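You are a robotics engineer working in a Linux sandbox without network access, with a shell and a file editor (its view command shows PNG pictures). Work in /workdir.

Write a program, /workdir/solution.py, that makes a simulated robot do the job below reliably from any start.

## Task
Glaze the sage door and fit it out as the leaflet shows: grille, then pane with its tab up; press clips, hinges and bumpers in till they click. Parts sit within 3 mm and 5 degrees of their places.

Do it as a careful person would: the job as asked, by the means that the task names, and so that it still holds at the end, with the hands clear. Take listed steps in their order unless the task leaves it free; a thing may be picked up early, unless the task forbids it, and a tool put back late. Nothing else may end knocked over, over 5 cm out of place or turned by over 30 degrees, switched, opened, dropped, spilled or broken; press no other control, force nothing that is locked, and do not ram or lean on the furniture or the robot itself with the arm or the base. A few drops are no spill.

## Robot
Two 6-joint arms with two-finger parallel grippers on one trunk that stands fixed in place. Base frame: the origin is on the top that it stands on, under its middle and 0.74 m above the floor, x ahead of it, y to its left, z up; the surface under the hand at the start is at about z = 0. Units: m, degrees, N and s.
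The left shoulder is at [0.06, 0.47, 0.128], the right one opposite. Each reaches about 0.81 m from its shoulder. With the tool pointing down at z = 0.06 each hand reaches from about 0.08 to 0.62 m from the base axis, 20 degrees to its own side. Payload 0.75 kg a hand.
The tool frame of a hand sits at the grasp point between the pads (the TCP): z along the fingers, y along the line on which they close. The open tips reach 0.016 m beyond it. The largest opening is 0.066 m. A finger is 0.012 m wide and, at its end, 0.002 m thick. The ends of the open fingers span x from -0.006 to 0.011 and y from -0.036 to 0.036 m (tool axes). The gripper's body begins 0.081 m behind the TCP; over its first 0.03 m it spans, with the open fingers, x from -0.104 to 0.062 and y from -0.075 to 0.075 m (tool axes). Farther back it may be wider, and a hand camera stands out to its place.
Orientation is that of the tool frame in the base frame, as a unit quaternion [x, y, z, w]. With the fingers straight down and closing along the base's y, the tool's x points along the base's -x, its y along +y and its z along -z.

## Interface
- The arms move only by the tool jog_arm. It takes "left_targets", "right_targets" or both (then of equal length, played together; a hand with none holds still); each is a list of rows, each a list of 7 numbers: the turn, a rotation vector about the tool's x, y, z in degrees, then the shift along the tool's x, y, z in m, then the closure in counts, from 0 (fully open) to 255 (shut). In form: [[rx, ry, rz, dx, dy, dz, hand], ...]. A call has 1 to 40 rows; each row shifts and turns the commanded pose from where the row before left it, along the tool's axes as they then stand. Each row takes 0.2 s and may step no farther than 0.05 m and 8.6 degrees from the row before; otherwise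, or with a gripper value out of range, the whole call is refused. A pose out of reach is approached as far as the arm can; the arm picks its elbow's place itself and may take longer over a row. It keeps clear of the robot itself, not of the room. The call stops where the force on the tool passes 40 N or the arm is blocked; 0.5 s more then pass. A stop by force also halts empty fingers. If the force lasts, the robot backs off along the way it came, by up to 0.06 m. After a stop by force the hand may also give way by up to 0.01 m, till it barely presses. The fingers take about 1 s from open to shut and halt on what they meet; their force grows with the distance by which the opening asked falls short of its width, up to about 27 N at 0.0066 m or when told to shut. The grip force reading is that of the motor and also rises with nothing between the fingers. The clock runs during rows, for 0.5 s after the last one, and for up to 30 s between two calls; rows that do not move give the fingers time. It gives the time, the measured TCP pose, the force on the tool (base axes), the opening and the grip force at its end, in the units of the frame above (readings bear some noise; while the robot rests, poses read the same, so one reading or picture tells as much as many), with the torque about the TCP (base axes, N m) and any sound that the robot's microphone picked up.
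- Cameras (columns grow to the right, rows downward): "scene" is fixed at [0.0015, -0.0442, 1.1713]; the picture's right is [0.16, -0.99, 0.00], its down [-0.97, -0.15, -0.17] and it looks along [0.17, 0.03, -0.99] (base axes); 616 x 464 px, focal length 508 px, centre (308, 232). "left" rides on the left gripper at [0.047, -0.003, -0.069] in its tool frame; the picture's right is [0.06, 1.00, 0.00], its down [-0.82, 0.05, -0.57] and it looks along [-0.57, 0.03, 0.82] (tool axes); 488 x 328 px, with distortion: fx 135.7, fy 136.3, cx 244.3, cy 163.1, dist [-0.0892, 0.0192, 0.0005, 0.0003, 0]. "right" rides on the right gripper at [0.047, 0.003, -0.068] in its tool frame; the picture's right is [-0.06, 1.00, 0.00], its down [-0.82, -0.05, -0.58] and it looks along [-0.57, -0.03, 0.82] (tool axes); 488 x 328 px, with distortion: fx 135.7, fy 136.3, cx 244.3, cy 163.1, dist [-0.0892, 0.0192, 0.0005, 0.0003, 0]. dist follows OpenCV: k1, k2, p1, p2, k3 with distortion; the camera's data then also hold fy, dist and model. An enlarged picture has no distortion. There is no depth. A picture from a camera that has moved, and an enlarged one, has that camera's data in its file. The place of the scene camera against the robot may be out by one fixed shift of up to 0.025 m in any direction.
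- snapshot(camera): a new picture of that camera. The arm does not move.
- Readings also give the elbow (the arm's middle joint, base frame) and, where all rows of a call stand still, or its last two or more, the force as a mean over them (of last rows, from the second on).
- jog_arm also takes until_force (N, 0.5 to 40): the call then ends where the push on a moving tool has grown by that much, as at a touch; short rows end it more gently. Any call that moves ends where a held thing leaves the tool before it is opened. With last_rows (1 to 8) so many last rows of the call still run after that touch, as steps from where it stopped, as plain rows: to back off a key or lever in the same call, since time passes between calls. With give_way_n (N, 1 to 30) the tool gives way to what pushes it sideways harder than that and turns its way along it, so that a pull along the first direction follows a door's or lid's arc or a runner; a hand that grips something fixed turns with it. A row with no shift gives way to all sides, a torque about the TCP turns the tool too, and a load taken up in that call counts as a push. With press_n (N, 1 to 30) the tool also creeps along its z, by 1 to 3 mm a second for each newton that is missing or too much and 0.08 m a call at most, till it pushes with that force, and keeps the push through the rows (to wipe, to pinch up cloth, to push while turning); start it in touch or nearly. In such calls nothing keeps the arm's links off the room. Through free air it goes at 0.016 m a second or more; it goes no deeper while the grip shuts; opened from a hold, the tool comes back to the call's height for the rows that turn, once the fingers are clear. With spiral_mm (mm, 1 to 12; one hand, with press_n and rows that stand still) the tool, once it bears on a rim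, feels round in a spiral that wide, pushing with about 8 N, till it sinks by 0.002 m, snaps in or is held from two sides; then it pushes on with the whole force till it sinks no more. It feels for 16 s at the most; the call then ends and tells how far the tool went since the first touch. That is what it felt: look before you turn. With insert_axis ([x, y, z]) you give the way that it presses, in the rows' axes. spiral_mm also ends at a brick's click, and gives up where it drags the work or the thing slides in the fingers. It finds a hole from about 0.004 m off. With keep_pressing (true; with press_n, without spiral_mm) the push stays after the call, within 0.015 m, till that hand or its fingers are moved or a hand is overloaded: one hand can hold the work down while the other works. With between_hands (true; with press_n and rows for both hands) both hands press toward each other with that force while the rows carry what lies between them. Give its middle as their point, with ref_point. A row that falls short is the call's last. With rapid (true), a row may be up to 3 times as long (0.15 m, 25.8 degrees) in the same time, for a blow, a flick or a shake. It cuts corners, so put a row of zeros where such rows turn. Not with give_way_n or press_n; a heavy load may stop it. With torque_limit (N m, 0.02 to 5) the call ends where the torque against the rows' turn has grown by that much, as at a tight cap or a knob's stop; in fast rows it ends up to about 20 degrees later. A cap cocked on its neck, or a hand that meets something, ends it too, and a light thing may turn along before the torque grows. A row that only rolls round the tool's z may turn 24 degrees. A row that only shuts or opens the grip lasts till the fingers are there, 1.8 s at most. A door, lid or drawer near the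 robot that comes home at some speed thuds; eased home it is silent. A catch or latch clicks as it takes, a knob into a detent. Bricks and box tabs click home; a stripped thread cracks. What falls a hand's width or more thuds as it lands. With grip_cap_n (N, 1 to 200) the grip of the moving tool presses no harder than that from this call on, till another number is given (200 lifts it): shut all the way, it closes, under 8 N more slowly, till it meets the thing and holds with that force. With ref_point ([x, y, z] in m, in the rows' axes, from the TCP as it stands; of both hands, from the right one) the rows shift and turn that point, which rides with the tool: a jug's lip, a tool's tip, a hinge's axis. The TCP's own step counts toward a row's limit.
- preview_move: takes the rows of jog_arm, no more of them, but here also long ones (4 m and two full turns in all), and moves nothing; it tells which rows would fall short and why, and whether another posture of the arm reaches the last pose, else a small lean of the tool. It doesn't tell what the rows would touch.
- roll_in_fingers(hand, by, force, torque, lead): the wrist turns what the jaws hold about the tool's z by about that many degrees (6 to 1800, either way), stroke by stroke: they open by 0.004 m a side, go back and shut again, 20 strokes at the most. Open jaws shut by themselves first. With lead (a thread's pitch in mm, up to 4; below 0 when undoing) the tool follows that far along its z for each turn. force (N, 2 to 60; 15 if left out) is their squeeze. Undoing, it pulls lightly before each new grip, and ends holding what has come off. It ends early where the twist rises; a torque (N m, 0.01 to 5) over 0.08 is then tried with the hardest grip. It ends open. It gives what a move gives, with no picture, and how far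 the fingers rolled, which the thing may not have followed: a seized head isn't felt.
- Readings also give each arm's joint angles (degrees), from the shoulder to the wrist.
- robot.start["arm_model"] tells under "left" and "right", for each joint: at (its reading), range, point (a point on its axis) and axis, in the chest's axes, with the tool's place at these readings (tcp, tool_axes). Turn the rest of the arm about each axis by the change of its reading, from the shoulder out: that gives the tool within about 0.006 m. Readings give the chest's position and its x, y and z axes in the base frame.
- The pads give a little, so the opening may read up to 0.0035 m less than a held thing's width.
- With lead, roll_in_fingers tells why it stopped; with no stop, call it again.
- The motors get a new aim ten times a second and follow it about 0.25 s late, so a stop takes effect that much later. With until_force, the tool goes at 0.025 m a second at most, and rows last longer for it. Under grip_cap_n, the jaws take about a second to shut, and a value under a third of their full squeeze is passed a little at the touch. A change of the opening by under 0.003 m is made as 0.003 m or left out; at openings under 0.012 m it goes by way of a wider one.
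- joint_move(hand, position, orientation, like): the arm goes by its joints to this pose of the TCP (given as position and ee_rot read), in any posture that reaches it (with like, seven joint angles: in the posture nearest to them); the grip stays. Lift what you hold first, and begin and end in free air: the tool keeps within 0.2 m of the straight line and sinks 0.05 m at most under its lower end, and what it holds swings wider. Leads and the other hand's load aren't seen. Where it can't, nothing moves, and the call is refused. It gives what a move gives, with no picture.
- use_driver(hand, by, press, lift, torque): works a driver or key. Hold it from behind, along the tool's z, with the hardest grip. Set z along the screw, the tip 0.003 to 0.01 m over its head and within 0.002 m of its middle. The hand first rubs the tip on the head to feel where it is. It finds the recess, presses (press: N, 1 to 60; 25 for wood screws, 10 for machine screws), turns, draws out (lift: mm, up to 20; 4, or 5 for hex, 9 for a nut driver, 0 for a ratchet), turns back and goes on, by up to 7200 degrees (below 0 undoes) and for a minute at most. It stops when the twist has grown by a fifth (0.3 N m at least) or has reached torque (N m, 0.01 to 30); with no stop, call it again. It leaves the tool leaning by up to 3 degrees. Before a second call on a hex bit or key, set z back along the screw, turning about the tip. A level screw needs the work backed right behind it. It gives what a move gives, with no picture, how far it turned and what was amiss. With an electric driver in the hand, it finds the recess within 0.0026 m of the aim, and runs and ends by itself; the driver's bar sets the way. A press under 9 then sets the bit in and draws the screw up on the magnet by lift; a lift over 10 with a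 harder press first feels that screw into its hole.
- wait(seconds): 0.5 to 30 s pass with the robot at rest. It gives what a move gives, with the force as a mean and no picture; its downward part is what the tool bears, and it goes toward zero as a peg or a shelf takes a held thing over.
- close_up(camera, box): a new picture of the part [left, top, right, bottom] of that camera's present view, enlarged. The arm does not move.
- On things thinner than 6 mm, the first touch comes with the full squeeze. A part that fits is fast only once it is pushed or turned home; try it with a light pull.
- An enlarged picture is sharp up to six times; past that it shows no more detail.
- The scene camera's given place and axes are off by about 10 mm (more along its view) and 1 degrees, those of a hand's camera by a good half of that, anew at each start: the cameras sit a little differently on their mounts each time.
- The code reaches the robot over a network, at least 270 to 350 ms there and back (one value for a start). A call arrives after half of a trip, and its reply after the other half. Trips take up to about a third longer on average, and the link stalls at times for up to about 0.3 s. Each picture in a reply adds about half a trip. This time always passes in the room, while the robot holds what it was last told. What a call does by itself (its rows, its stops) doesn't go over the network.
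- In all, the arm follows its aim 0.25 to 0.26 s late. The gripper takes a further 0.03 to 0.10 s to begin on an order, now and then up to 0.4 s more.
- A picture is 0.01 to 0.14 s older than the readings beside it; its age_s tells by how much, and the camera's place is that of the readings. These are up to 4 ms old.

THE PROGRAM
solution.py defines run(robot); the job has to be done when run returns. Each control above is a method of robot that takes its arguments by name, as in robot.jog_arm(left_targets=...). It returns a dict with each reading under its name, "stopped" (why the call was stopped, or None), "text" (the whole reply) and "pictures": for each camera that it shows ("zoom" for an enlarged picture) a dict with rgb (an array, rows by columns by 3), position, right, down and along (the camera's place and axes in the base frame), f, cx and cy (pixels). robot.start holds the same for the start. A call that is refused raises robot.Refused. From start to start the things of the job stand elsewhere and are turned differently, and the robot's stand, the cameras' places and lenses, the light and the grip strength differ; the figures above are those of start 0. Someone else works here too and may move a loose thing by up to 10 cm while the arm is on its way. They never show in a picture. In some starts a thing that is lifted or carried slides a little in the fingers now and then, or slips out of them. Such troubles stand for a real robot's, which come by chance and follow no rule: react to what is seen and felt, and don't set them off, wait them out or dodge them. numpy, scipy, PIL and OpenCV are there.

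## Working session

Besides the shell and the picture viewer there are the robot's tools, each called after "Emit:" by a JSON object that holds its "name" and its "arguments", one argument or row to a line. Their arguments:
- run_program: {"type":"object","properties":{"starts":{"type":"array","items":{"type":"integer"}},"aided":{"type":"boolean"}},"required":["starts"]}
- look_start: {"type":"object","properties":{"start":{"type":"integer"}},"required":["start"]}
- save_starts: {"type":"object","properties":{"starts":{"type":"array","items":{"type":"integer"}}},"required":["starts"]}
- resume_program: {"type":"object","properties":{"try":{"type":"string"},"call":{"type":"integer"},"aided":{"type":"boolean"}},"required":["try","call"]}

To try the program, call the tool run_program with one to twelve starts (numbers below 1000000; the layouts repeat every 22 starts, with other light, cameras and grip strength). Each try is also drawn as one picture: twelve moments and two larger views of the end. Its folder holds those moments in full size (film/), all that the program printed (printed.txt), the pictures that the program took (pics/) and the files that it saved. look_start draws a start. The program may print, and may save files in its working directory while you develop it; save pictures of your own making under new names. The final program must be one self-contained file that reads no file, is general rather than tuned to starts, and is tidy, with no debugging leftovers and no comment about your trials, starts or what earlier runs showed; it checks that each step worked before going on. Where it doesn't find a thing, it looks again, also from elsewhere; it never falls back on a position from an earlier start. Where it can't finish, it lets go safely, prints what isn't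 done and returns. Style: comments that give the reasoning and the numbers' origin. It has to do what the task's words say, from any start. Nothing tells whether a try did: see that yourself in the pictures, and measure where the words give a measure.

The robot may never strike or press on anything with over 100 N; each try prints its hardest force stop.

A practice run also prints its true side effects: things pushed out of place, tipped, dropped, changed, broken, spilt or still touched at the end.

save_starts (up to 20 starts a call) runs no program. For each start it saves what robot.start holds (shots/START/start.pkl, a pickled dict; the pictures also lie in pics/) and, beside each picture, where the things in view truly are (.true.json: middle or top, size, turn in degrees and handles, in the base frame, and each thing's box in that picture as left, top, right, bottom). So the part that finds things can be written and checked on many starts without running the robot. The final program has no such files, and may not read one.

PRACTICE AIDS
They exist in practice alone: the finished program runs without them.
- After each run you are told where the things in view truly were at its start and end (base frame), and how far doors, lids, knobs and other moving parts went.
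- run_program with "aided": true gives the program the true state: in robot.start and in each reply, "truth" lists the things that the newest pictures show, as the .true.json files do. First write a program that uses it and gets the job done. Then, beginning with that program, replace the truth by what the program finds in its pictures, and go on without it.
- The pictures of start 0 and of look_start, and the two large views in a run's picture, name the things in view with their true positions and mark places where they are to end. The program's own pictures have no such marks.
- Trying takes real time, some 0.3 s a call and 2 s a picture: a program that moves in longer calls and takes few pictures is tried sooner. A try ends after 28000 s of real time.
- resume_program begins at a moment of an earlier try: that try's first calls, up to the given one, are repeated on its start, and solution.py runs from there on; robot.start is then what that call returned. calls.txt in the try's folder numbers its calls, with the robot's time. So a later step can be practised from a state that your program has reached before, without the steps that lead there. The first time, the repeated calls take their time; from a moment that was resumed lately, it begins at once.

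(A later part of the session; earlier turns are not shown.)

```bash
cd /workdir && cat src/g_cell.py src/h_parts.py src/i_stock.py
```

```text
# ---------------------------------------------------------------- setting up

# Looks at the door that show up each joint's error: the spot looked at (x, and y toward the
# arm's own side), the fingertips' distance from it, yaw toward the other arm, and tilt.
DOOR_LOOKS = [(0.00, 0.06, 0.15, 20, 0), (-0.02, 0.08, 0.12, 50, 0), (0.02, 0.10, 0.10, 95, 0),
              (-0.06, 0.11, 0.09, -20, 0), (-0.04, 0.08, 0.09, -75, 0), (-0.03, 0.00, 0.09, 65, 30),
              (0.04, 0.11, 0.09, 40, -20), (-0.07, 0.12, 0.08, 5, 35), (0.06, 0.10, 0.08, 150, 0)]


def viewpoint(at, distance, yaw, tilt=0.0):
    """The tool pose that shows a spot just clear of the fingertips."""
    return hand_pose(at, yaw, tilt) @ shift(-0.02, 0, -distance)


class Cell:
    """The two arms, calibrated against the door, and the room round them."""

    def __init__(self, robot):
        self.room = Room()
        self.arms = self.left, self.right = [Arm(robot, side, self.room) for side in ("left", "right")]
        self.calibration = Calibration(self.arms, np.eye(4))

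    @property
    def door(self):
        return self.calibration.door

    def persist(self, what, step, *arguments, until=None):
        """Repeats a step till it runs without trouble, or till the given test says that it is done."""
        for _ in range(24):
            try:
                if not (until and until()):
                    step(*arguments)
                if not until or until():
                    return
            except Trouble as trouble:
                print(f"Trying again, as {trouble}.")
                say('TROUBLE', self.left.robot.n, trouble)   #dev
        raise DeadEnd(f"{what} fails again and again")

    def park(self, arm, ahead=0.34):
        arm.travel(hand_pose((ahead, arm.shoulder[1], 0.22), 0))

    def parked(self, arm):
        return abs(arm.pose[1, 3] - arm.shoulder[1]) < 0.04 and arm.pose[2, 3] > 0.2

    def use(self, arm):
        """Clears the other arm out of this one's way."""
        for other in self.arms:
            if other is not arm and not self.parked(other):
                self.park(other)
        return arm

    def look_from(self, arm, at, distance, yaw, tilt=0.0):
        """Goes where the camera sees this spot, as near to this yaw and tilt as the arm safely can.
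        Returns whether there is such a place."""
        changes = [(a, b) for a in range(-180, 180, 20) for b in range(-40, 41, 10)]
        for a, b in sorted(changes, key=lambda change: abs(change[0]) / 5 + abs(change[1])):
            T = viewpoint(at, distance, yaw + a, tilt + b)
            q = arm.aim(T)
            sight = at + np.outer(np.arange(0.014, 0.07, 0.004), unit((T @ arm.mount())[:3, 3] - at))
            if arm.margin(q) > 3 and arm.clear_at(q) and self.room.gap(sight, only=["door"]) > 0.003:
                with contextlib.suppress(OutOfReach):
                    self.use(arm).travel(T)
                    return True
        return False

    def measure_fingers(self, arm):
        """Finds how the camera sits to the fingers, from pictures of them at three openings."""
        seen = 0
        for ahead in (0.34, 0.27, 0.41):
            self.park(arm, ahead)
            for width, box in ((0.034, (199, 110, 289, 170)), (0.012, (203, 112, 285, 167)), (OPEN, (174, 100, 314, 194))):
                arm.grip(width)
                view = arm.look(box=box)
                fit = fit_fingers(view)
                if fit.share > 0.6:
                    self.calibration.add(view, fit, fingers=True)
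                    seen += 1
            if seen > 1:
                return
        raise DeadEnd(f"the {arm.side} camera doesn't show its fingers")

    def find_door(self):
        for arm, y, yaw in ((self.left, 0.08, -30), (self.right, -0.08, 30), (self.left, 0.2, -70), (self.right, -0.2, 70)):
            if self.look_from(arm, np.array([0.3, y, DOOR_TOP]), 0.2, yaw):
                view = arm.look(box=(64, 0, 424, 242))
                T, score = search_frame(view, sage(view), door_pattern, shift(0.32, 0, DOOR_TOP), (0.12, 0.25), range(-24, 25, 4))
                if score > 0.35:
                    self.calibration.door = T
                    self.fence_door()
                    # The leaflet stands at least 16 mm behind the jig, somewhere along it.
                    return self.fence_leaflet(T @ shift(JIG_HALF[0] + 0.016, -0.04, -DOOR_TOP), 0.31)
        raise DeadEnd("the door is not to be seen")

    def fence_door(self):
        (a, b), (c, d), low = DOOR_HALF, JIG_HALF, (-DOOR_TOP, -0.008)
        stops = [((-a - 0.018, -a), (-0.05, 0.05), low), ((a, a + 0.018), (-0.05, 0.05), low),
                 ((-0.05, 0.05), (-b - 0.018, -b), low), ((-0.05, 0.05), (b, b + 0.018), low)]
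        self.room.put("jig", self.door, stops + [((-c, c), (-d, d), (-DOOR_TOP, JIG_TOP - DOOR_TOP))])
        self.room.put("door", self.door, FRAME)

    def fence_leaflet(self, foot, half):
        """Its face is 0.32 m high and leans back by 33 degrees."""
        self.room.put("leaflet", foot @ turn(Y, 33), [((0, 0.1), (-half, half), (0, 0.32))])

    def find_leaflet(self):
        """Frees the room on either side of the leaflet, where parts may lie."""
        guess = self.door @ shift(JIG_HALF[0] + 0.055, -0.035, -DOOR_TOP)
        if not self.look_from(self.right, guess[:3, 3] + 0.03 * X, 0.3, 0, 25):
            return
        view = self.right.look(box=(54, 0, 434, 255))
        foot, score = search_frame(view, 100 * greyness(view), leaflet_pattern, guess, (0.048, 0.128), range(-10, 11, 2))
        say('leaflet', score, (foot[:3, 3] + 0.096 * foot[:3, 0]) * 1e3, heading(foot[:3, 0]) - 90); keep(view, 'leaflet', T=foot)   #dev
        if score > 0.5:
            self.fence_leaflet(foot @ shift(-0.008, 0, 0), 0.225)

    def sight_door(self, view, rough=False):
        """Improves the calibration by this view, if it shows the door well."""
        fit = fit_door(view, self.door, rough)
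        good = fit.share > (0.8 if rough else 0.6) and fit.count > 60
        if good:
            view.arm.balances.append(white_balance(view, fit.T))
            self.calibration.add(view, fit)
            self.fence_door()
        return good

    def calibrate(self, arm):
        own = np.sign(arm.shoulder[1])
        seen = 0
        for x, y, distance, yaw, tilt in DOOR_LOOKS * 2:
            if seen < len(DOOR_LOOKS) and self.look_from(arm, apply(self.door, (x, y * own, 0)), distance, -yaw * own, tilt):
                seen += self.sight_door(arm.look(), rough=True)
        if seen < 6:
            raise DeadEnd(f"the {arm.side} camera doesn't make out the door")

    def set_up(self):
        for arm in self.arms:
            arm.bend_elbow()
            self.persist("measuring the fingers", self.measure_fingers, arm)
        self.persist("finding the door", self.find_door)
        for arm in self.arms:
            self.persist("calibrating", self.calibrate, arm)
        self.persist("finding the leaflet", self.find_leaflet)


# ---------------------------------------------------------------- the parts and how to hold them

HEAD = np.array([0, 0, 0.0045])         # the middle of a clip's or a bumper's head


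class Grip:
    """A way to hold a part: the tool's pose in the part's frame, the width that the fingers close
    on, and the play that they leave on either side when open. A makeshift grip has no set width."""

    def __init__(self, T, width, play, cost=0.0):
        self.pose, self.width, self.opening, self.cost = T, width, width + 2 * play, cost
        self.makeshift = width == 0


def reaching(point, lean, past, yaw=0):
    """Fingers that close along y and lean about it, with their tips this far past a point."""
    return hand_pose(point, yaw, lean) @ shift(0, 0, past)


def round_grips(head, stem):
    """Grips on a head 9 mm high, in every lean, with the fingertips (10 mm wide) kept off
    its far face; and, for a head that is hemmed in, on the stem."""
    grips = []
    for lean in range(-175, 181, 5):
        along, across = np.cos(np.radians(lean)), abs(np.sin(np.radians(lean)))
        back = max(0, 0.0025 * abs(along) + 0.005 * across - 0.0037)
        grips.append(Grip(reaching(HEAD + np.sign(along) * back * Z, lean, 0.0025), head, 0.006))
        if abs(lean) >= 90 and lean % 15 == 0:
            fingers = apply(reaching((0, 0, 0), lean, 0.002), finger_shape(0))
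            back = fingers[abs(fingers[:, 0]) < head / 2 + 0.001, 2].max() + 0.001
            grips.append(Grip(reaching((0, 0, -back), lean, 0.002), stem, 0.005, cost=4))
    return grips


class Kind:
    """A kind of part.

    shape: what is fitted in pictures; body: what takes up room. rests: the pitch and roll at
    which it comes to lie; relays: the pitches at which it may be put down on its way. symmetry:
    the turn about z after which it looks the same. tint: its colour test, and core the radius
    of a disc that this fills however it lies. level: the usual height of its middle. entry: how
    far it goes into its seat. good: the merit of a fit that proves it is there. handles: points
    for makeshift grips, each with the play round it."""

    def __init__(self, name, shape, grips, rests, relays, level, entry, good,
                 symmetry=360, tint=None, core=0.0, lean=7, body=None, handles=()):
        self.name, self.shape, self.body, self.grips = name, shape, body or shape, grips
        self.rests, self.relays, self.level, self.entry, self.good = rests, relays, level, entry, good
        self.symmetry, self.tint, self.core, self.lean, self.handles = symmetry, tint, core, lean, handles
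        self.round = all(solid[2] for solid in shape.solids)
        self.middle = (shape.points.min(0) + shape.points.max(0)) / 2
        self.radius = float(np.linalg.norm(shape.points - self.middle, axis=1).max())
        self.boxes = [np.c_[centre - half, centre + half] for centre, half, *_ in self.body.solids]

    def attitudes(self, pitch, roll=0):
        yaws = range(0, self.symmetry, 10) if not self.round else range(0, 360, 20) if pitch % 180 else [0]
        return [turn(Z, yaw) @ turn(Y, pitch) @ turn(X, roll) for yaw in yaws]

    def at_rest(self, T, like=None):
        """A round part's pitch shows poorly in pictures, so one near a rest is taken to be in it.
        Its spin is free: its y is made level, or near that of another pose."""
        if not self.round:
            return T
        pitch = degrees_between(T[:3, 2], Z)
        rest = min((rest[0] for rest in self.rests), key=lambda rest: abs(rest - pitch))
        pitch = rest if abs(rest - pitch) < 5.5 else pitch
        R = turn(Z, heading(T[:3, 2]) if pitch % 180 else 0) @ turn(Y, pitch)
        if like is not None:
            R = R @ pose(rot(Z * angle_about(R[:3, 2], R[:3, 1], like[:3, 1])))
        return shift(apply(T, HEAD)) @ R @ shift(-HEAD)

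    def lowest(self, T):
        return float(apply(T, self.body.points)[:, 2].min())


# Grille and pane lie flat, or after a slip with one edge propped on the door.
PROPPED = [(0, 0), (10, 0), (-10, 0), (0, 12), (0, -12), (20, 0), (-20, 0), (0, 24), (0, -24)]
# The grille is held by its middle bar, the pane by its tab, a hinge by its arm right over the cup.
grille = Kind("grille", GRILLE, [Grip(reaching((0, 0, -0.004), lean, 0.004), 0.014, 0.010) for lean in range(-35, 36, 5)],
              rests=PROPPED, relays=[], level=0.025, entry=0.013, good=0.6, symmetry=180, lean=(4, 4, 5))
pane = Kind("pane", TAB, [Grip(reaching((0, 0, 0.013), lean, 0.005), 0.0016, 0.010) for lean in range(-35, 36, 5)],
            rests=PROPPED, relays=[], level=0.038, entry=0.005, good=0.6, symmetry=180, lean=(4, 4, 7),
            tint=blueness, core=0.017, body=PANE)
clip = Kind("clip", CLIP, round_grips(0.024, 0.0052), rests=[(0, 0), (41, 0), (93, 0), (155, 0), (180, 0)],
            relays=[0, 90], level=0.013, entry=0.0085, good=0.55, symmetry=15, tint=whiteness, core=0.008,
            handles=[((0, 0, 0.003), 0.018)])
bumper = Kind("bumper", BUMPER, round_grips(0.013, 0.0044), rests=[(92, 0), (57, 0), (180, 0), (0, 0)],
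              relays=[90], level=0.013, entry=0.007, good=0.45, symmetry=15, tint=blackness, core=0.005,
              handles=[((0, 0, 0.002), 0.013)])
hinge = Kind("hinge", HINGE, [Grip(reaching((0.003, 0, 0.014), lean, 0.004, yaw), 0.0162, 0.008, yaw / 180)
                              for lean in range(-50, 51, 5) for yaw in (0, 180)],
             rests=[(18, 0), (4, 0), (18, 18), (18, -18)], relays=[21], level=0.018, entry=0.0107, good=0.5,
             handles=[((x, 0, 0.014), 0.017) for x in (0.015, 0.033, 0.05)])
GLAZING, FITTINGS = [grille, pane], [clip, hinge, bumper]


class Part:
    """A part, where it was last seen."""

    def __init__(self, kind, T):
        self.kind, self.T = kind, T
        self.seat, self.clicked = None, False

    @property
    def middle(self):
        return apply(self.T, self.kind.middle)


class Seat:
    """A part's place in the door's frame."""

    def __init__(self, kind, x=0.0, y=0.0, z=0.0, yaw=0):
        self.kind, self.T = kind, shift(x, y, z) @ turn(Z, yaw)
        self.part = None


def seats():
    """In the leaflet's order. The hinges' arms point away from the window."""
    return ([Seat(grille, z=-0.005, yaw=90), Seat(pane, z=-0.001, yaw=90)]
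            + [Seat(kind, *hole) for kind, holes in zip(FITTINGS, (CLIP_HOLES, CUP_HOLES, BUMPER_HOLES)) for hole in holes])


# ---------------------------------------------------------------- taking stock

# Spots to look at from high up. Each look takes in a square of 0.25 m; together, all the arms reach.
STATIONS = [np.array([x, y, 0.01]) for x in (0.10, 0.28, 0.46) for y in np.arange(-0.6, 0.7, 0.18)]


def fused(a, b):
    """The pose that best suits two fits from different postures, which agree to about 1 mm."""
    weights = [np.linalg.inv(4 * np.linalg.inv(fit.information + np.diag(1 / spread(20, 30) ** 2))
                             + np.diag(spread(0.7, 1) ** 2)) for fit in (a, b)]
    return stepped(a.T, np.linalg.solve(sum(weights), weights[1] @ step_between(a.T, b.T)))


class Stock(Cell):
    """The cell with what is known of the parts in it."""

    def __init__(self, robot):
        super().__init__(robot)
        self.seats, self.parts = seats(), []
        self.lost = np.zeros(3)         # where a search is to begin: mostly where a part last went missing
        self.failures = []              # tool poses in which the fingers did not get a part, or not get it home

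    def record(self, part, T):
        part.T = T
        if part not in self.parts:
            self.parts.append(part)
        self.room.put(part, T, part.kind.boxes)

    def forget(self, part):
        if part in self.parts:
            self.lost = np.r_[part.middle[:2], 0.02]
            self.parts.remove(part)
            del self.room.boxes[part]

    def missing(self, kind):
        return sum(seat.kind is kind for seat in self.seats) - sum(part.kind is kind for part in self.parts)

    def failure_cost(self, hand):
        """High for a tool pose whose fingers come down as they did in a failure."""
        return sum(12 * np.exp(-(degrees_between(hand[:3, 1] * np.sign(hand[:3, 1] @ T[:3, 1]), T[:3, 1]) / 35) ** 2
                               - (degrees_between(hand[:3, 2], T[:3, 2]) / 50) ** 2
                               - (norm(apply(hand, TIP) - apply(T, TIP)) / 0.015) ** 2)
                   for T in self.failures if norm(T[:3, 3] - hand[:3, 3]) < 0.05)

    def over_door(self, spot, half=DOOR_HALF):
        return bool((abs(apply(inv(self.door), spot)[:2]) < half).all())

    def arm_for(self, spot):
        """The nearer arm, with some preference for one that is out already."""
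        return min(self.arms, key=lambda arm: norm(spot - arm.shoulder) - 0.06 * (not self.parked(arm)))

    def view_of(self, arm, kind, T, half=None):
        """A close picture of a part at about pose T."""
        middle = apply(T, kind.middle)
        view = arm.look(middle, half or max(0.025, 1.1 * kind.radius))
        if kind in FITTINGS:
            self.mask_door(view, middle[2] > DOOR_TOP - DOOR_THICK)
        return view

    def mask_door(self, view, raised):
        """For what lies on the door, marks the grille behind it; for what lies lower, masks the door."""
        glazed = self.seats[0].part
        if not raised:
            hide_door(view, self.door, [SLAB] if glazed else FRAME)
            view.glass = view.glass & False
        elif glazed:
            view.bars = GRILLE.mask(view, glazed.T, 2) > 0
            view.glass = (view.outline(GRILLE.points, glazed.T) > view.hidden) & ~view.bars

    def hide_parts(self, view, but=None):
        for part in self.parts:
            if part is not but and part.kind is not grille:
                view.hidden |= part.kind.shape.mask(view, part.T, 2)

    def look_closely(self, kind, T, distance, swing, tilt):
        """A close picture of a part at about pose T by the nearer arm, or else by the other."""
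        at = apply(T, kind.middle)
        for arm in sorted(self.arms, key=lambda arm: arm is not self.arm_for(at)):
            if self.look_from(arm, at, distance + 0.4 * kind.radius, heading(at - arm.shoulder) + swing, tilt):
                return self.view_of(arm, kind, T, max(0.035, 1.2 * kind.radius))
        return None

    def examine(self, part):
        """Looks closely from two sides, and records the part if it is there, or else forgets it.
        One that is expected at the spot needs less proof than a new one."""
        kind, T = part.kind, part.T
        good = kind.good * (0.7 if part in self.parts else 1)
        views, fits = [], []
        for how, reach in (((0.09, 0, 0), 0.015), ((0.06, 80, 15), 0.008)):
            view = self.look_closely(kind, T, *how)
            if view is None:
                return self.forget(part)
            fit = identify(view, kind, apply(T, kind.middle), reach)
            say('  examine', kind.name, view.arm.robot.n, fit.merit, fit.share, P6(fit.T)); keep(view, kind.name + '_ex', T=fit.T)   #dev
            if not views and fit.merit < 0.55 * kind.good:
                return self.forget(part)
            views, fits, T = views + [view], fits + [fit], fit.T
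        # Each look's answer is put to the other look.
        pairs = [(fit, improve([view], kind, fit.T, 3, 5, 2)) for fit, view in zip(fits, views[::-1])]
        a, b = max(pairs, key=lambda pair: pair[0].merit + pair[1].merit)
        T = fused(a, b)
        say('  examined', kind.name, [(round(p.merit, 2), round(q.merit, 2)) for p, q in pairs], P6(T))   #dev
        if (a.merit + b.merit) / 2 < good or not self.plausible(kind, apply(T, kind.middle), part):
            return self.forget(part)
        self.record(part, T)
        return True

    def plausible(self, kind, spot, but=None):
        """Whether a part that isn't yet known could be at this spot."""
        rivals = [part for part in self.parts if part is not but and (part.kind in FITTINGS) == (kind in FITTINGS)]
        return (self.room.gap(spot, only=["pole", "arms' feet", "leaflet"]) > 0.002
                and self.room.gap(spot, only=rivals) > 0.003)

    def scan(self, at, kinds, swing=0, tilt=-5, distance=0.27):
        """Fits to all that looks like these kinds round a spot, on the table or on the door."""
        arm = self.arm_for(at)
        if not self.look_from(arm, at, distance, heading(at - arm.shoulder) + swing, tilt):
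            return []
        view, found = arm.look(at, 0.125 + 0.03 * (kinds[0] in GLAZING)), []
        self.hide_parts(view)
        for raised in (True, False) if self.over_door(at, np.add(DOOR_HALF, 0.12)) else (False,):
            self.mask_door(view, raised)
            keep(view, 'scan', at=at) if raised or not self.over_door(at, np.add(DOOR_HALF, 0.12)) else 0   #dev
            for kind in kinds:
                def wanted(spot):
                    return self.plausible(kind, spot) and (self.over_door(spot) if raised else self.room.gap(spot, only=["door"]) > 0.002)
                centre = np.r_[at[:2], kind.level + raised * (0.03 if kind in GLAZING else 0.044)]
                found += [(kind, fit) for fit in sightings(view, kind, centre, 0.14, wanted)]
        say('scan', arm.robot.n, at, [(k.name, round(f.merit, 2), *(f.T[:3, 3] * 1e3).round().astype(int).tolist()) for k, f in found if f.merit > .3])   #dev
        return found

    def follow_up(self, leads, least):
        """Examines the leads that have this share of a good merit, hinges first as they have
        bits that look like the smaller parts. Returns the others."""
        for kind, fit in sorted(leads, key=lambda lead: -lead[1].merit - 0.2 * (lead[0] is hinge)):
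            if fit.merit >= least * kind.good and self.missing(kind) and self.plausible(kind, apply(fit.T, kind.middle)):
                self.examine(Part(kind, fit.T))
        return [(kind, fit) for kind, fit in leads if fit.merit < least * kind.good]

    def find(self, kinds, near):
        """Searches outward from a spot till all parts of these kinds are known."""
        if not any(map(self.missing, kinds)):
            return
        stations = sorted([near] + [at for at in STATIONS if self.room.gap(at, only=["arms' feet"]) > -0.03],
                          key=lambda at: norm(at - near))
        walls = [(apply(self.door, (x, y, -0.03)), heading((x, y, 0))) for x in (-0.05, 0.05) for y in (-0.08, 0.08)]
        for reach, swing in ((0.48, 0), (0.48, 110), (2, -70), (2, 180)):
            leads = []
            looks = [(at, swing) for at in stations if norm(at - near) < reach]
            looks += [(at, yaw - heading(at - self.arm_for(at).shoulder), 15, 0.12) for at, yaw in walls if not self.seats[0].part]
            for at, *how in looks:
                wanted = [kind for kind in kinds if self.missing(kind)]
                if not wanted:
                    return
                leads += self.follow_up(self.scan(at, wanted, *how), 1.0)
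            self.follow_up(leads, 0.65)
        for kind in kinds:
            if self.missing(kind):
                raise DeadEnd(f"a {kind.name} is nowhere to be seen")
```

```bash
cd /workdir && cat src/j_plan.py src/k_hands.py
```

```text
# ---------------------------------------------------------------- planning
# A part that lies the wrong way up, or out of reach of the arm that serves its seat, is put down
# on the door on its way and taken afresh. Costs rise by about 1 for each thing that makes a hold
# somewhat less sure.

RELAY_COST = 4.0
OVER_CLUTTER = 0.036                    # the pegs and blocks of the fittings' board are 28 mm high
STILE_SPOTS = [(-0.097, y, 0.0) for y in (-0.095, 0.075)]
PANE_SPOTS = [(x, y, -0.001) for x in (-0.035, 0.035) for y in (-0.076, 0.076)]


class Hold:
    """An arm with a grip on a part at pose T."""

    def __init__(self, cost, arm, grip, T):
        self.cost, self.arm, self.grip, self.T = cost, arm, grip, T


def stretch_cost(q, tilt):
    """As the elbow straightens, friction leaves the tool's place ever less sure, the more so if it leans."""
    elbow = np.degrees(q[2])
    return (max(0, 50 - elbow) / 10) ** 2 + ramp(elbow, 65, 45) * (tilt / 25) ** 2


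def leg(here, there):
    """The cost of the best pair of holds with the same arm and grip, and that pair."""
    pairs = [(here[key].cost + there[key].cost, here[key], there[key]) for key in here if key in there]
    return min(pairs, key=lambda pair: pair[0], default=(np.inf, None, None))


class Planner:
    """Chooses how to take a part on its next leg."""

    def __init__(self, cell, part):
        self.cell, self.part, self.kind = cell, part, part.kind
        self.start = self.holds(part.T, self.kind.grips)
        if min((hold.cost for hold in self.start.values()), default=np.inf) > 2.5:
            self.start.update(self.makeshift_holds())

    def room_cost(self, hand, grip, floor):
        """What the nearness of other things adds to a hold's cost."""
        body, fingers = apply(hand, BODY), apply(hand, finger_shape(grip.opening))
        low = fingers[:, 2].min()
        if body[:, 2].min() < OVER_CLUTTER or (self.kind in FITTINGS and low < floor + 0.0002):
            return np.inf
        fingers[:, 2] = np.maximum(fingers[:, 2], low + 0.003)      # what it lies on is not in the way
        body, fingers = (1000 * self.cell.room.gap(points, [self.part]) for points in (body, fingers))
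        return np.inf if body < 5 or fingers < 0.5 else max(0, 14 - body) / 5 + max(0, 3 - fingers)

    def reach_cost(self, arm, hand):
        """What the nearness of a joint's limit adds, there, on the approach and overhead."""
        q = arm.joints_for(hand)
        if arm.margin(q) < 0:
            return np.inf
        to_read = inv(arm.deviation(q)[0])
        margin = min(arm.margin(arm.joints_for(to_read @ T))
                     for T in (hand, hand @ shift(0, 0, -0.04), shift(0, 0, 0.03) @ hand))
        if margin < 2:
            return np.inf
        return max(0, 12 - margin) / 5 + stretch_cost(arm.joints_for(to_read @ hand), degrees_between(hand[:3, 2], -Z))

    def holds(self, T, grips, spin=True):
        """The best hold on the part at pose T for each arm and each of these grips."""
        T = self.kind.at_rest(T)
        floor, found = self.kind.lowest(T), {}
        spun = np.array([T @ turn(Z, degrees) for degrees in range(0, 360, self.kind.symmetry if spin else 360)])
        for grip in grips:
            hands = spun @ grip.pose
            tilts = np.degrees(np.arccos(np.clip(-hands[:, 2, 2], -1, 1)))
            rolls = np.degrees(np.arcsin(np.clip(abs(hands[:, 2, 1]), 0, 1)))
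            for k in np.flatnonzero((tilts < 72) & (rolls < 32)):
                cost = grip.cost + (tilts[k] / 40) ** 2 + (rolls[k] / 12) ** 2
                cost += self.cell.failure_cost(hands[k])
                room = None
                for arm in self.cell.arms:
                    best = found[arm, grip].cost if (arm, grip) in found else np.inf
                    total = cost + self.reach_cost(arm, hands[k]) if cost < best else np.inf
                    if total < best:
                        room = self.room_cost(hands[k], grip, floor) if room is None else room
                        if total + room < best:
                            found[arm, grip] = Hold(total + room, arm, grip, spun[k])
        return found

    def makeshift_holds(self):
        """Each arm's best holds at any angle, for a part that is hemmed in or hardly in reach.
        How it then sits in the fingers is unsure, so these only take it to a better place."""
        T, grips = self.kind.at_rest(self.part.T), []
        for (point, play), yaw, tilt, side in itertools.product(self.kind.handles, range(0, 360, 15),
                                                                range(-60, 61, 10), (-1, 0, 1)):
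            over = inv(T) @ shift(apply(T, point)) @ turn(Z, yaw)
            if self.kind.round:         # by its sides or by its ends, in the fingers' middle or near their edge
                hand = over @ reaching((0, 0, 0), tilt, 0.0035) @ shift(0.003 * side, 0, 0)
                skew = 45 - abs(degrees_between(abs(hand[:3, 1]), Z) - 45)
            else:                       # a hinge's arm, only by its sides, level or askew
                hand = over @ turn(X, 20 * side) @ reaching((0, 0, 0), tilt, 0.0035)
                skew = degrees_between(abs(hand[:3, 1]), Y)
            if self.kind.round or skew < 32:
                grips.append(Grip(hand, 0, play, 1.5 + abs(side) / 2 + (skew / 20) ** 2))
        holds = sorted(self.holds(T, grips, spin=False).values(), key=lambda hold: hold.cost)
        return {(arm, hold.grip): hold for arm in self.cell.arms for hold in [h for h in holds if h.arm is arm][:3]}

    def relays(self, spots):
        """Poses in which the part can lie at these spots of the door. On the narrow stile it lies
        crosswise, so that it can only roll along it."""
        poses = []
        for spot in spots:
            for pitch in self.kind.relays:
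                for yaw in [0] if pitch == 0 else (0, 180) if spot in STILE_SPOTS else range(0, 360, 45):
                    T = turn(Z, yaw) @ turn(Y, pitch) @ shift(-self.kind.middle)
                    poses.append(self.cell.door @ shift(spot) @ shift(0, 0, -self.kind.lowest(T)) @ T)
        others = [part for part in self.cell.parts if part is not self.part and part.kind in FITTINGS]
        return [T for T in poses if self.cell.room.gap(apply(T, self.kind.body.points), only=others) > 0.012
                and norm(apply(T, self.kind.middle) - self.part.middle) > 0.01 * (degrees_between(T[:3, 2], self.part.T[:3, 2]) < 20)]

    def aside(self):
        """The holds that take the part onto the stile."""
        grips = {grip for _, grip in self.start}
        legs = [leg(self.start, self.holds(T, grips)) for T in self.relays(STILE_SPOTS)]
        return min(legs, key=lambda item: item[0], default=leg({}, {}))

    def toward(self, T):
        """The first leg of the best way to the seat at T, and whether it ends there."""
        goal, makeshift = self.holds(T, self.kind.grips), [grip for _, grip in self.start if grip.makeshift]
        best = (*leg(self.start, goal), True)
        if self.start and best[0] > RELAY_COST + 1:
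            poses = self.relays(PANE_SPOTS + STILE_SPOTS * self.kind.round)
            relays = [self.holds(R, self.kind.grips) for R in poses]
            direct = [leg(relay, goal)[0] for relay in relays]
            for R, relay, rest in zip(poses, relays, direct):
                rest = min(rest, *[leg(relay, other)[0] + RELAY_COST + more for other, more in zip(relays, direct)])
                cost, *pair = leg(self.start, {**relay, **self.holds(R, makeshift)})
                best = min(best, (cost + RELAY_COST + rest, *pair, False), key=lambda item: item[0])
        return best


# ---------------------------------------------------------------- handling a part

def likeliest(misses):
    """Where to try next for a hole that is expected at the origin, give or take 0.9 mm, and
    takes a stem from about 0.7 mm off, after these misses. Moves scatter by 0.5 mm."""
    grid = np.mgrid[-20:21, -20:21].transpose(1, 2, 0) * 0.0002
    chance = np.exp(-0.5 * (grid ** 2).sum(2) / 0.0009 ** 2)
    for miss in misses:
        chance *= 1 - 0.95 * np.exp(-(np.linalg.norm(grid - miss, axis=2) / 0.0007) ** 4)
    chance = cv2.GaussianBlur(chance, (0, 0), 3)
    return np.r_[grid[np.unravel_index(chance.argmax(), chance.shape)], 0]


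class Carry:
    """One leg of a part's way: an arm picks it up, and puts it down or into its seat."""

    def __init__(self, cell, part, hold):
        self.cell, self.part, self.kind = cell, part, part.kind
        self.arm, self.grip, self.T = hold.arm, hold.grip, hold.T
        self.held = None                # the part's pose in the tool frame
        self.missed = False             # whether a try at the seat has failed
        self.over = False

    def approach(self):
        """Brings the open fingers round the part, looking at it on the way."""
        arm, kind, grip = self.cell.use(self.arm), self.kind, self.grip
        arm.grip(grip.opening, now=False)
        arm.travel(arm.backed(self.T @ grip.pose, 0.07))
        for mm, degrees, back in ((4, 4, 0.03), (1.5, 2, 0.012)):
            view = self.cell.view_of(arm, kind, self.T)
            # One view shows a hinge's pitch worse than the two views in which it was found.
            fit = improve([view], kind, self.T, mm, 0.1 if kind is hinge else degrees)
            say('  approach', arm.robot.n, fit.merit, fit.share, D6(self.T, fit.T)); keep(view, kind.name + '_ap', T=fit.T)   #dev
            if fit.merit < 0.55 * kind.good or fit.share < 0.35:
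                raise Trouble(f"the {kind.name} isn't where it was")
            self.T = kind.at_rest(fit.T, like=self.T)
            arm.move(arm.backed(self.T @ grip.pose, back), 0.012)
        if not self.close_in(self.T @ grip.pose):
            self.cell.failures.append(self.T @ grip.pose)
            raise Trouble(f"something keeps the fingers from the {kind.name}")

    def close_in(self, hand):
        """Goes the last centimetre in short steps, so that an unseen thing is met gently."""
        arm = self.arm
        for way in (arm.backed(hand, 0.005), hand, hand, hand):
            arm.move(up(0.003) @ way, 0.003, touching=True)
            high = apply(arm.pose, TIP)[2] - apply(way, TIP)[2] - 0.003
            if high > 0.002 and arm.force[2] > 6:
                say('  blocked', arm.robot.n, D6(hand, arm.pose), arm.force)   #dev
                return False
            if way is hand:
                high, miss = arm.lower(hand), norm(apply(hand, TIP) - apply(arm.pose, TIP))
                say('  round it', arm.robot.n, D6(hand, arm.pose), arm.force)   #dev
                if miss < 0.002 or high > 0.005:
                    break
        return miss < 0.003

    def gripping(self):
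        """Whether the opening suits the grip. The pads give, so it reads up to 3.5 mm short."""
        return self.arm.width > 0.002 if self.grip.makeshift else -0.004 < self.arm.width - self.grip.width < 0.002

    def pick(self):
        arm, kind, grip = self.arm, self.kind, self.grip
        self.approach()
        arm.grip(0)
        say('  gripped', arm.robot.n, arm.width * 1e3, D6(self.T @ grip.pose, arm.pose))   #dev
        if not self.gripping():
            self.cell.failures.append(self.T @ grip.pose)
            raise Trouble(f"the fingers closed to {1000 * arm.width:.0f} mm on the {kind.name}")
        # The fingers centre the part and square it to themselves.
        x = step_between(self.T, arm.pose @ inv(grip.pose))
        self.held = inv(stepped(np.eye(4), x * [1, 0, 1, 0, 1, 0] * (not grip.makeshift)) @ grip.pose)
        arm.load = apply(self.held, kind.body.points[::5])
        self.cell.room.boxes[self.part] = []
        start = arm.pose
        if kind in FITTINGS and self.cell.room.gap(apply(up(0.012) @ start, arm.load), only=["door"]) < 0:
            start = shift(unit(start[:3, 2] * [-1, -1, 0]) * 0.02 + 0.002 * Z) @ start      # out from under the door
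            arm.move(start, 0.005, touching=True)
        if arm.move(up(0.03) @ start, 0.008, touching=True):
            raise Trouble(f"the {kind.name} didn't come up with the hand")
        arm.doubt += 3 * (kind in GLAZING)              # their weight takes the arm down by some 5 mm
        self.look_at_hold()

    def look_at_hold(self, doubtful=True):
        """Finds how the part sits in the fingers. It can slide and turn between their faces, and
        a round one can be caught some degrees askew.

        A round part counts as unturned unless that fits clearly worse. Seen end on, its turn
        hardly shows, so that takes more proof. A poor fit may come from a background of the
        part's own colour; it is passed over unless the hold is in doubt."""
        arm, kind = self.arm, self.kind
        if not self.gripping() or not len(arm.load):
            raise Trouble(f"the {kind.name} has slipped")
        if self.grip.makeshift:
            return
        T = arm.pose @ self.held
        view = arm.look(apply(T, kind.middle), max(0.02, 0.9 * kind.radius))
        sight, pivot = unit(view.camera[:3, 3] - T[:3, 3]), shift(apply(inv(self.held), TIP - 0.003 * Z))

        def best(pitches, degrees):
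            fits = []
            for pitch, slide in itertools.product(pitches, (0, -0.003, 0.003, -0.006, 0.006)):
                start = shift(slide * unit(cross(T[:3, 1], sight))) @ T @ pivot @ turn(Y, pitch) @ inv(pivot)
                fit = refine([view], kind, start, (3, 0.5, 3), degrees)
                fits.append((fit.share - 0.003 * abs(pitch) - 8 * abs(slide), fit))
            return max(fits, key=lambda item: item[0])[1]
        fit = best(range(-18, 19, 6), (4, 4, 0.5)) if kind.round else best(range(-18, 19, 3), (0.5, 4, 0.5))
        say('  in hand', arm.robot.n, fit.merit, fit.share, D6(T, fit.T), 'w', arm.width * 1e3); keep(view, kind.name + '_ih', T=fit.T, prior=T)   #dev
        if fit.share < (0.55 if kind.round else 0.45):
            if doubtful:
                raise Trouble(f"the {kind.name} isn't in the fingers as it was")
            return
        if kind.round:
            end_on = abs(sight @ T[:3, 2]) > 0.7 and not self.missed
            for degrees, proof in (((4, 0.01, 0.01), 0.3 if end_on else 0.15), (0.01, 0.15)):
                plainer = best([0], degrees)
                say('    unturned', plainer.merit, plainer.share, D6(T, plainer.T))   #dev
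                fit = plainer if plainer.share > fit.share - proof else fit
        self.held = inv(arm.pose) @ fit.T
        arm.load = apply(self.held, kind.body.points[::5])

    def release(self):
        """Opens the fingers and draws them back."""
        arm = self.arm
        if self.held is not None:
            self.cell.record(self.part, arm.pose @ self.held)
        arm.grip(self.grip.opening)
        self.held, self.over, arm.load = None, True, arm.load[:0]
        arm.move(arm.backed(arm.pose, 0.04), 0.008, touching=True)
        arm.doubt += 3 * (self.kind in GLAZING)

    def put_down(self, T):
        arm = self.arm
        arm.travel(up(0.02) @ T @ inv(self.held))
        self.look_at_hold(doubtful=False)
        arm.move(up(0.006) @ T @ inv(self.held), 0.008)
        arm.lower(up(-0.001) @ T @ inv(self.held))
        say('  put', arm.robot.n, D6(T, arm.pose @ self.held))   #dev
        self.release()

    def locate(self, T):
        """The seat at T as this arm sees it from here. The door has some play in its jig, and
        with the arm stretched out the calibration can be 3 mm off."""
        arm, cell, kind = self.arm, self.cell, self.kind
        views = [arm.look(box=(64, 0, 424, 242))]
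        if kind in FITTINGS:
            views.append(arm.look(T[:3, 3], 0.8 * kind.radius))
        for view in views:
            cell.hide_parts(view, self.part)
            view.hidden |= kind.shape.mask(view, arm.pose @ self.held, 3)
        seat, prior = inv(cell.door) @ T, spread((2, 2, 0.7), (0.2, 0.2, 0.4))

        def whole(start):
            rough = fit_edges(views[:1], door_face, start, prior, (4, 3, 2), expected=cell.door)
            return fit_edges(views, door_face, rough.T, prior, (4, 3, 2, 1.5, 1), expected=cell.door)
        fit = best_near(whole, cell.door)
        door = fit.T if fit.share > 0.5 else cell.door
        say('  door', arm.robot.n, fit.share, fit.count, ((fit.T @ seat)[:3, 3] - T[:3, 3]) * 1e3)   #dev
        if kind in FITTINGS:            # the seat's own holes, enlarged, count for more than the rest
            rims = DOOR_FACE[np.linalg.norm(DOOR_FACE[:, :3] - seat[:3, 3], axis=1) < (0.004 if kind.round else 0.032)]
            holes = best_near(lambda start: fit_edges(views[1:], lambda eye: rims, start, spread((1, 1, 0.01), 0.001), (8, 5, 3, 2, 1.5)), door)
            if holes.share > 0.6 and holes.count > 7:
                door = holes.T
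            say('  hole', holes.share, holes.count, ((door @ seat)[:3, 3] - T[:3, 3]) * 1e3); keep(views[1], 'door', T=holes.T, prior=cell.door, seat=seat, wide=(views[0].raw, views[0].f, views[0].centre, views[0].hidden))   #dev
        return door @ seat

    def height(self, T):
        return float((self.arm.pose @ self.held)[2, 3] - T[2, 3])

    def aside(self, hand, hole):
        """The hand drawn aside till its camera sees the hole over the top of the load."""
        def elevation(points):
            return np.arctan2(*(apply(inv(self.arm.mount()), points) * [1, -1, 1]).T[1:])
        best = hand
        for distance in np.arange(0.02, 0.041, 0.005):
            moved = shift(unit(hand[:3, 0] * [-1, -1, 0]) * distance) @ hand
            if self.arm.margin(self.arm.aim(moved)) < 0:
                break
            best = moved
            if elevation(apply(inv(moved), hole)) > elevation(self.arm.load).max() + 0.07:
                break
        return best

    def line_up(self, T):
        """Brings the part over the mouth of its seat. Returns the seat as seen from near there."""
        arm, kind = self.arm, self.kind
        hand = up(kind.entry + 0.02) @ T @ inv(self.held)
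        arm.travel(self.aside(hand, T[:3, 3]) if kind in FITTINGS else hand)
        self.look_at_hold(doubtful=self.missed or kind in GLAZING)
        T = self.locate(T)
        arm.move(up(kind.entry + 0.008) @ T @ inv(self.held), 0.008)
        arm.move(up(kind.entry + 0.004) @ T @ inv(self.held), 0.004)
        say('  lined up', arm.robot.n, D6(T, arm.pose @ self.held))   #dev
        return T

    def peck(self, T):
        """Lowers a fitting lightly into its hole. If it lands on the rim, it is lifted and tried a
        little aside: dragging it would turn it in the fingers."""
        arm, entry, misses = self.arm, self.kind.entry, []
        for attempt in range(7):
            aim = likeliest(misses)
            hand = shift(aim) @ T @ inv(self.held)
            if attempt:
                arm.follow(arm.line_to(up(0.005) @ arm.pose, 0.003) + [arm.aim(up(entry + 0.004) @ hand)] * 2, touching=True)
            arm.lower(up(entry - 0.0035) @ hand)
            end = apply(arm.pose @ self.held, -entry * Z) - T[:3, 3]
            say('  peck', arm.robot.n, end * 1e3, D6(T, arm.pose @ self.held)[3:], arm.force, arm.heard)   #dev
            if end[2] < -0.0015 and arm.force[2] < 4.5:
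                # The catch stops it about 2 mm short of home.
                arm.lower(up(-self.height(T)) @ arm.pose)
                say('  down', arm.robot.n, D6(T, arm.pose @ self.held), arm.force)   #dev
                return self.height(T) < 0.0045 and norm(step_between(T, arm.pose @ self.held)[:2]) < 0.002
            if end[2] < 0.0015:         # a leaning hand gives way, and slides the stem from where it was aimed
                misses += list(np.linspace(end, aim, 1 + int(norm((end - aim)[:2]) / 0.0009))[:, :2])
        return False

    def lay_in(self, T):
        """Lowers the grille or the pane into the rebate, and feels round if an edge lands on the rim."""
        self.arm.lower(up(-0.002) @ T @ inv(self.held), 0.003)
        say('  laid', self.arm.robot.n, D6(T, self.arm.pose @ self.held))   #dev
        if self.height(T) > 0.0015:
            self.arm.feel_round()
            say('  felt', self.arm.robot.n, D6(T, self.arm.pose @ self.held))   #dev
        return self.height(T) < 0.0015

    def insert(self, T):
        arm = self.arm
        for _ in range(2):
            seen, arm.heard = self.line_up(T), ""
            if self.peck(seen) if self.kind in FITTINGS else self.lay_in(seen):
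                say('  in', arm.robot.n, D6(seen, arm.pose @ self.held))   #dev
                self.part.clicked = "snap" in arm.heard
                return self.release()
            if not self.missed and len(arm.load) and self.kind in FITTINGS:
                self.cell.failures.append(T @ self.grip.pose)
            self.missed = True
            arm.move(up(0.015) @ arm.pose, 0.005, touching=True)
        raise Trouble(f"the {self.kind.name} doesn't go into its place")

    def break_off(self):
        """Takes a part that is still held back to where it came from, and gets the hand clear."""
        arm, hand = self.arm, self.T @ self.grip.pose
        if self.held is not None and (not len(arm.load) or (arm.width < 0.002 and self.kind is not pane)):
            self.cell.record(self.part, arm.pose @ self.held)
            self.cell.forget(self.part)
            self.held = None
        if self.held is not None:
            arm.travel(up(0.02) @ hand)
            arm.move(up(0.008) @ hand, 0.004, touching=True)
            arm.lower(hand, 0.003)
        self.release()
```

```bash
cd /workdir && cat src/l_job.py; cat dev.py expr.py stress.py
```

```text
# ---------------------------------------------------------------- the job

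class Job(Stock):

    def carry(self, part, start, end, into_seat):
        """Takes a part along one leg. Returns whether that went as planned."""
        carry = Carry(self, part, start)
        say('LEG', part.kind.name, start.arm.side, start.arm.robot.n, 'costs', start.cost, end.cost, P6(start.T), 'tilts', [round(degrees_between((h.T @ h.grip.pose)[:3, 2], -Z)) for h in (start, end)], 'w', start.grip.width, 'to', P6(end.T), into_seat)   #dev
        try:
            carry.pick()
            (carry.insert if into_seat else carry.put_down)(end.T)
            return True
        except Trouble as trouble:
            print(f"Trying again, as {trouble}.")
            say('TROUBLE', start.arm.robot.n, trouble)   #dev
            self.persist(f"putting the {part.kind.name} back", carry.break_off, until=lambda: carry.over)
            return False

    def shut_in(self):
        """The fittings that lie inside the frame, where the grille would shut them in."""
        return [part for part in self.parts if part.kind in FITTINGS and self.over_door(part.middle) and part.middle[2] < DOOR_TOP]

    def clear_opening(self):
        """Finds the fittings, and moves one that is inside the frame onto it."""
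        self.find(FITTINGS, self.lost)
        for part in self.shut_in()[:1]:
            cost, start, end = Planner(self, part).aside()
            if cost < np.inf:
                self.carry(part, start, end, False)
            if part in self.parts:
                self.examine(part)

    def sits(self, part, T):
        """Whether a part, as last seen, lies in the seat at T, or stands in it ready to be pressed."""
        x, kind = step_between(T, part.T), part.kind
        facing = abs(wrapped(np.radians(heading((inv(T) @ part.T)[:3, 0])) * 360 / kind.symmetry)) * kind.symmetry / 360
        say('  sits?', kind.name, D6(T, part.T), np.degrees(facing))   #dev
        return (norm(x[:2]) < 0.0025 and part.T[2, 3] - T[2, 3] < (0.0018 if kind in GLAZING else kind.entry - 0.001)
                and degrees_between(part.T[:3, 2], Z) < 10 and (kind.round or facing < np.radians(3)))

    def pressing_pose(self, top, part):
        """An arm and its pose with the shut fingertips on this spot, as upright as they can be there."""
        fingers, options = finger_shape(0)[60:], []
        for arm in self.arms:
            for yaw in range(0, 360, 15):
                for tilt in range(-30, 31, 5):
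                    # Leaning fingertips bear with their lower edge, so that goes over the stem.
                    hand = hand_pose(top, yaw, tilt) @ shift(-0.0045 * np.sign(tilt), 0, 0)
                    q = arm.joints_for(up(0.03) @ hand)
                    if arm.margin(q) > 5 and self.room.gap(apply(hand, np.vstack([fingers, BODY])), [part]) > 0.008:
                        slant = tilt * (1.3 - 0.3 * abs(np.cos(np.radians(yaw - heading(top - arm.shoulder)))))
                        options.append((abs(slant) + max(0, 20 - arm.margin(q)) + 4 * stretch_cost(q, 0) + 6 * self.parked(arm)
                                        + np.degrees(norm(step_between(arm.pose, hand)[3:])) / 60
                                        + self.failure_cost(hand), arm, hand))
        if not options:
            raise OutOfReach(f"no arm can press on the {part.kind.name}")
        return min(options, key=lambda option: option[0])[1:]

    def press_home(self, part, T):
        """Presses a fitting that stands in the seat at T till it clicks."""
        kind = part.kind
        top = (0.001, 0, kind.body.points[:, 2].max())
        arm, hand = self.pressing_pose(apply(T, top), part)
        self.use(arm).grip(0, now=False)
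        arm.travel(up(0.035) @ hand)
        view = self.view_of(arm, kind, part.T)
        fit = improve([view], kind, part.T, 2, 2)
        say('  before press', arm.side, arm.robot.n, degrees_between(hand[:3, 2], -Z), fit.merit, D6(part.T, fit.T)); keep(view, kind.name + '_bp', T=fit.T)   #dev
        if fit.merit < 0.6 * kind.good:
            return False
        hand = shift(apply(part.T, top) - apply(T, top)) @ hand
        arm.move(up(0.006) @ hand, 0.008)
        arm.heard = ""
        arm.lower(up(-0.002) @ hand)
        clicked = arm.push((24, 30, 35), "snap")
        if not clicked:
            self.failures.append(hand)
        arm.move(up(0.03) @ hand, 0.008, touching=True)
        return clicked

    def advance(self, seat):
        """Takes the next step toward having a part fast in this seat."""
        kind, T = seat.kind, self.door @ seat.T
        self.find([kind], self.lost)
        free = [part for part in self.parts if part.kind is kind and not part.seat]
        part = next((part for part in free if self.sits(part, T)), None)
        if part is None:
            plans = [(*Planner(self, part).toward(T), part) for part in free]
            cost, start, end, last, part = min(plans, key=lambda plan: plan[0])
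            if cost == np.inf:
                for part in free:
                    self.examine(part)
                raise Trouble(f"no hand can take a {kind.name} as it lies")
            if self.carry(part, start, end, last) and last and kind in FITTINGS:
                return                  # it is looked at before it is pressed
        elif kind in GLAZING or part.clicked or self.press_home(part, T):
            seat.part, part.seat = part, seat
            return self.record(part, T)
        if part in self.parts:
            self.examine(part)

    def work(self):
        if not self.calibration.sightings:   #dev
            self.set_up(); save_state(self)   #dev
        # The glazing lies on the left and the fittings on the right.
        self.persist("looking for the glazing", self.find, GLAZING, np.array([0.35, 0.42, 0.01]))
        self.lost = np.array([0.3, -0.25, 0.01])
        self.persist("clearing the opening", self.clear_opening,
                     until=lambda: not any(map(self.missing, FITTINGS)) and not self.shut_in())
        for seat in self.seats:
            say('SEAT', seat.kind.name, seat.T[:2, 3] * 1e3); save_state(self)   #dev
            self.persist(f"fitting a {seat.kind.name}", self.advance, seat, until=lambda: seat.part)

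    def stand_clear(self, arm):
        """Sets down whatever the arm still holds right where it is, and parks the arm."""
        if len(arm.load):
            T = arm.pose
            while self.room.gap(apply(T, arm.shape())) > 0.001:
                T = up(-0.001) @ T
            arm.move(T, 0.004, touching=True, until_force=10)
            arm.grip(arm.width + 0.012)
            arm.load = arm.load[:0]
        self.park(arm)


def run(robot):
    job = Job(robot)
    try:
        job.set_up()
        job.work()
    except (DeadEnd, robot.Refused) as reason:
        print(f"Stopped, as {reason}.")
    finally:
        for arm in job.arms:
            with contextlib.suppress(DeadEnd, robot.Refused):
                job.persist("standing clear", job.stand_clear, arm)
        left = [seat.kind.name for seat in job.seats if not seat.part]
        print("Not in place: " + ", ".join(left) + "." if left else "All parts are in place.")
# ---- development helpers (never part of the final program)
import pickle, time, traceback
LOG = open('log.txt', 'w')
def say(*a):
    def f(x):
        if isinstance(x, np.ndarray): return np.array2string(x, precision=2, suppress_small=True, max_line_width=250)
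        if isinstance(x, float): return '%.3f' % x
        return str(x)
    LOG.write(' '.join(f(x) for x in a) + '\n'); LOG.flush()
class Spy:
    def __init__(s, robot): s.r = robot; s.start = robot.start; s.Refused = robot.Refused; s.n = 0; s.cap = 2600; s.last = robot.start; s.calls = open('mycalls.txt', 'w'); s.truth = {}
    def __getattr__(s, name):
        def call(**k):
            r = getattr(s.r, name)(**k); s.n += 1
            if name != 'close_up': s.last = r
            if r.get('time', 0) > s.cap: s.cap += 300; raise TimeoutError('dev cap')
            if 'truth' in r: s.truth = r['truth']
            opts = {a: (len(b) if a.endswith('targets') else b) for a, b in k.items()}
            side = 'left' if 'left_targets' in k else 'right'
            extra = {a: b for a, b in r.items() if a not in s.start and a not in ('truth',)}
            if 'lick' in r.get('text','') or r.get('stopped') or 'press_n' in k: extra['text'] = [l for l in r['text'].splitlines() if not l.startswith(('left_','right_','chest','time'))]
            s.calls.write(f"{s.n} {name} {opts} " + (f"t={r.get('time')} p={r.get(side+'_position')} F={r.get(side+'_ft_force')} w={r.get(side+'_width')} g={r.get(side+'_grasp_force')} stop={r.get('stopped')} {extra}" if name != 'close_up' else '') + '\n'); s.calls.flush()
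            return r
        return call
def keep(view, tag, **extra):
    d = dict(rgb=view.raw, f=view.f, centre=view.centre, camera=view.camera, hidden=view.hidden.copy(), width=view.width, side=view.arm.side, mount=view.arm.mount(), n=view.arm.robot.n, truth=view.arm.robot.truth, gains=np.median(view.arm.balances,axis=0), bars=view.bars, glass=view.glass, **extra)
    pickle.dump(d, open('v%03d_%s.pkl' % (view.arm.robot.n, tag), 'wb'))
_sight = Cell.sight_door
def _sight2(s, view, rough=False):
    f = fit_door(view, s.door, rough); e = step_between(s.door, f.T)
    say('door', view.arm.side, view.arm.robot.n, 'share', f.share, f.count, 'mm', e[:3] * 1e3, 'deg', np.degrees(e[3:]))
    return _sight(s, view, rough)
Cell.sight_door = _sight2
def P6(T): return np.r_[T[:3,3]*1e3, heading(T[:3,0]), degrees_between(T[:3,2],Z), heading(T[:3,2])].round(1)
def D6(A,B): x=step_between(A,B); return np.r_[x[:3]*1e3,np.degrees(x[3:])]
def save_state(cell, name=None):
    n=cell.left.robot.n; name=name or 'state%d.pkl'%n; say('saved',name)
    pickle.dump(dict(parts=[(p.kind.name,p.T,p.seat and cell.seats.index(p.seat)) for p in getattr(cell,'parts',[])],leaflet=cell.room.boxes['leaflet'],door=cell.door, n=cell.left.robot.n, start={k: v for k, v in cell.left.robot.start.items() if k != 'pictures'},
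        arms=[{k: v for k, v in vars(a).items() if k not in ('robot', 'room')} for a in cell.arms],
        sightings=[(cell.arms.index(s[0]),) + s[1:] for s in cell.calibration.sightings]), open(name, 'wb'))
def load_state(robot, name):
    S = pickle.load(open(name, 'rb')); robot.start = S['start']; cell = globals().get('Job', Stock)(robot)
    for a, d in zip(cell.arms, S['arms']): vars(a).update(d)
    cell.calibration.door = S['door']; cell.calibration.sightings = [(cell.arms[s[0]],) + s[1:] for s in S['sightings']]; cell.fence_door()
    if 'leaflet' in S: cell.room.boxes['leaflet']=S['leaflet']
    else: cell.fence_leaflet(cell.door @ shift(JIG_HALF[0] + 0.016, -0.04, -DOOR_TOP), 0.31)
    robot.n = S['n']
    for k,T,i in S.get('parts',[]):
        p=Part(globals()[k],T); cell.record(p,T)
        if i is not None: p.seat=cell.seats[i]; p.seat.part=p
    return cell
RESUME = None
def run(robot):
    robot = Spy(robot); t0 = time.process_time()
    job = load_state(robot, RESUME) if RESUME else Job(robot)
    try:
        job.work()
    except Exception:
        say(traceback.format_exc()); print(traceback.format_exc()[-300:])
    try:
        for arm in job.arms: job.park(arm)
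    except Exception:
        say(traceback.format_exc())
    left = [seat.kind.name for seat in job.seats if not seat.part]
    print("Not in place: " + ", ".join(left) if left else "All parts are in place.", robot.n, 'calls', round(time.process_time() - t0), 's cpu')
# ---- forced drops, to practise the recovery
import random
DROPS = dict(grille=2, pane=2, hinge=4, clip=1, bumper=1)
_pick = Carry.pick
def _pick2(s):
    _pick(s); r = s.arm.robot
    if not hasattr(Spy, 'rng'): Spy.rng = random.Random(int(abs(r.start['right_position'][0]) * 1e4))
    if DROPS[s.kind.name] and (s.kind not in (clip, bumper) or Spy.rng.random() < .3):
        DROPS[s.kind.name] -= 1; Spy.drop = Spy.rng.random()
Carry.pick = _pick2
Spy.drop = None
_get = Spy.__getattr__
def _get2(s, name):
    call = _get(s, name)
    if name != 'jog_arm': return call
    def jog(**k):
        key = next(a for a in k if a.endswith('targets')); rows = k[key]
        if Spy.drop is None or len(rows) < 6: return call(**k)
        n = int(1 + Spy.drop * (len(rows) - 4)); Spy.drop = None
        w = s.last[key.replace('targets', 'width')]; opened = int(255 * (1 - (w + .012) / OPEN))
        rows = rows[:n] + [r[:6] + [opened] for r in rows[n:n + 2]] + [[0] * 6 + [opened]] * 3
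        call(**{key: rows[:40]}); r = call(**{key: [[0] * 6 + [255]]})
        say('DROPPED', s.n, r[key.replace('targets', 'position')], r.get('heard'))
        r['stopped'] = 'stopped in row 1 (x hand): the held thing left the tool; forced'
        return r
    return jog
Spy.__getattr__ = _get2
```

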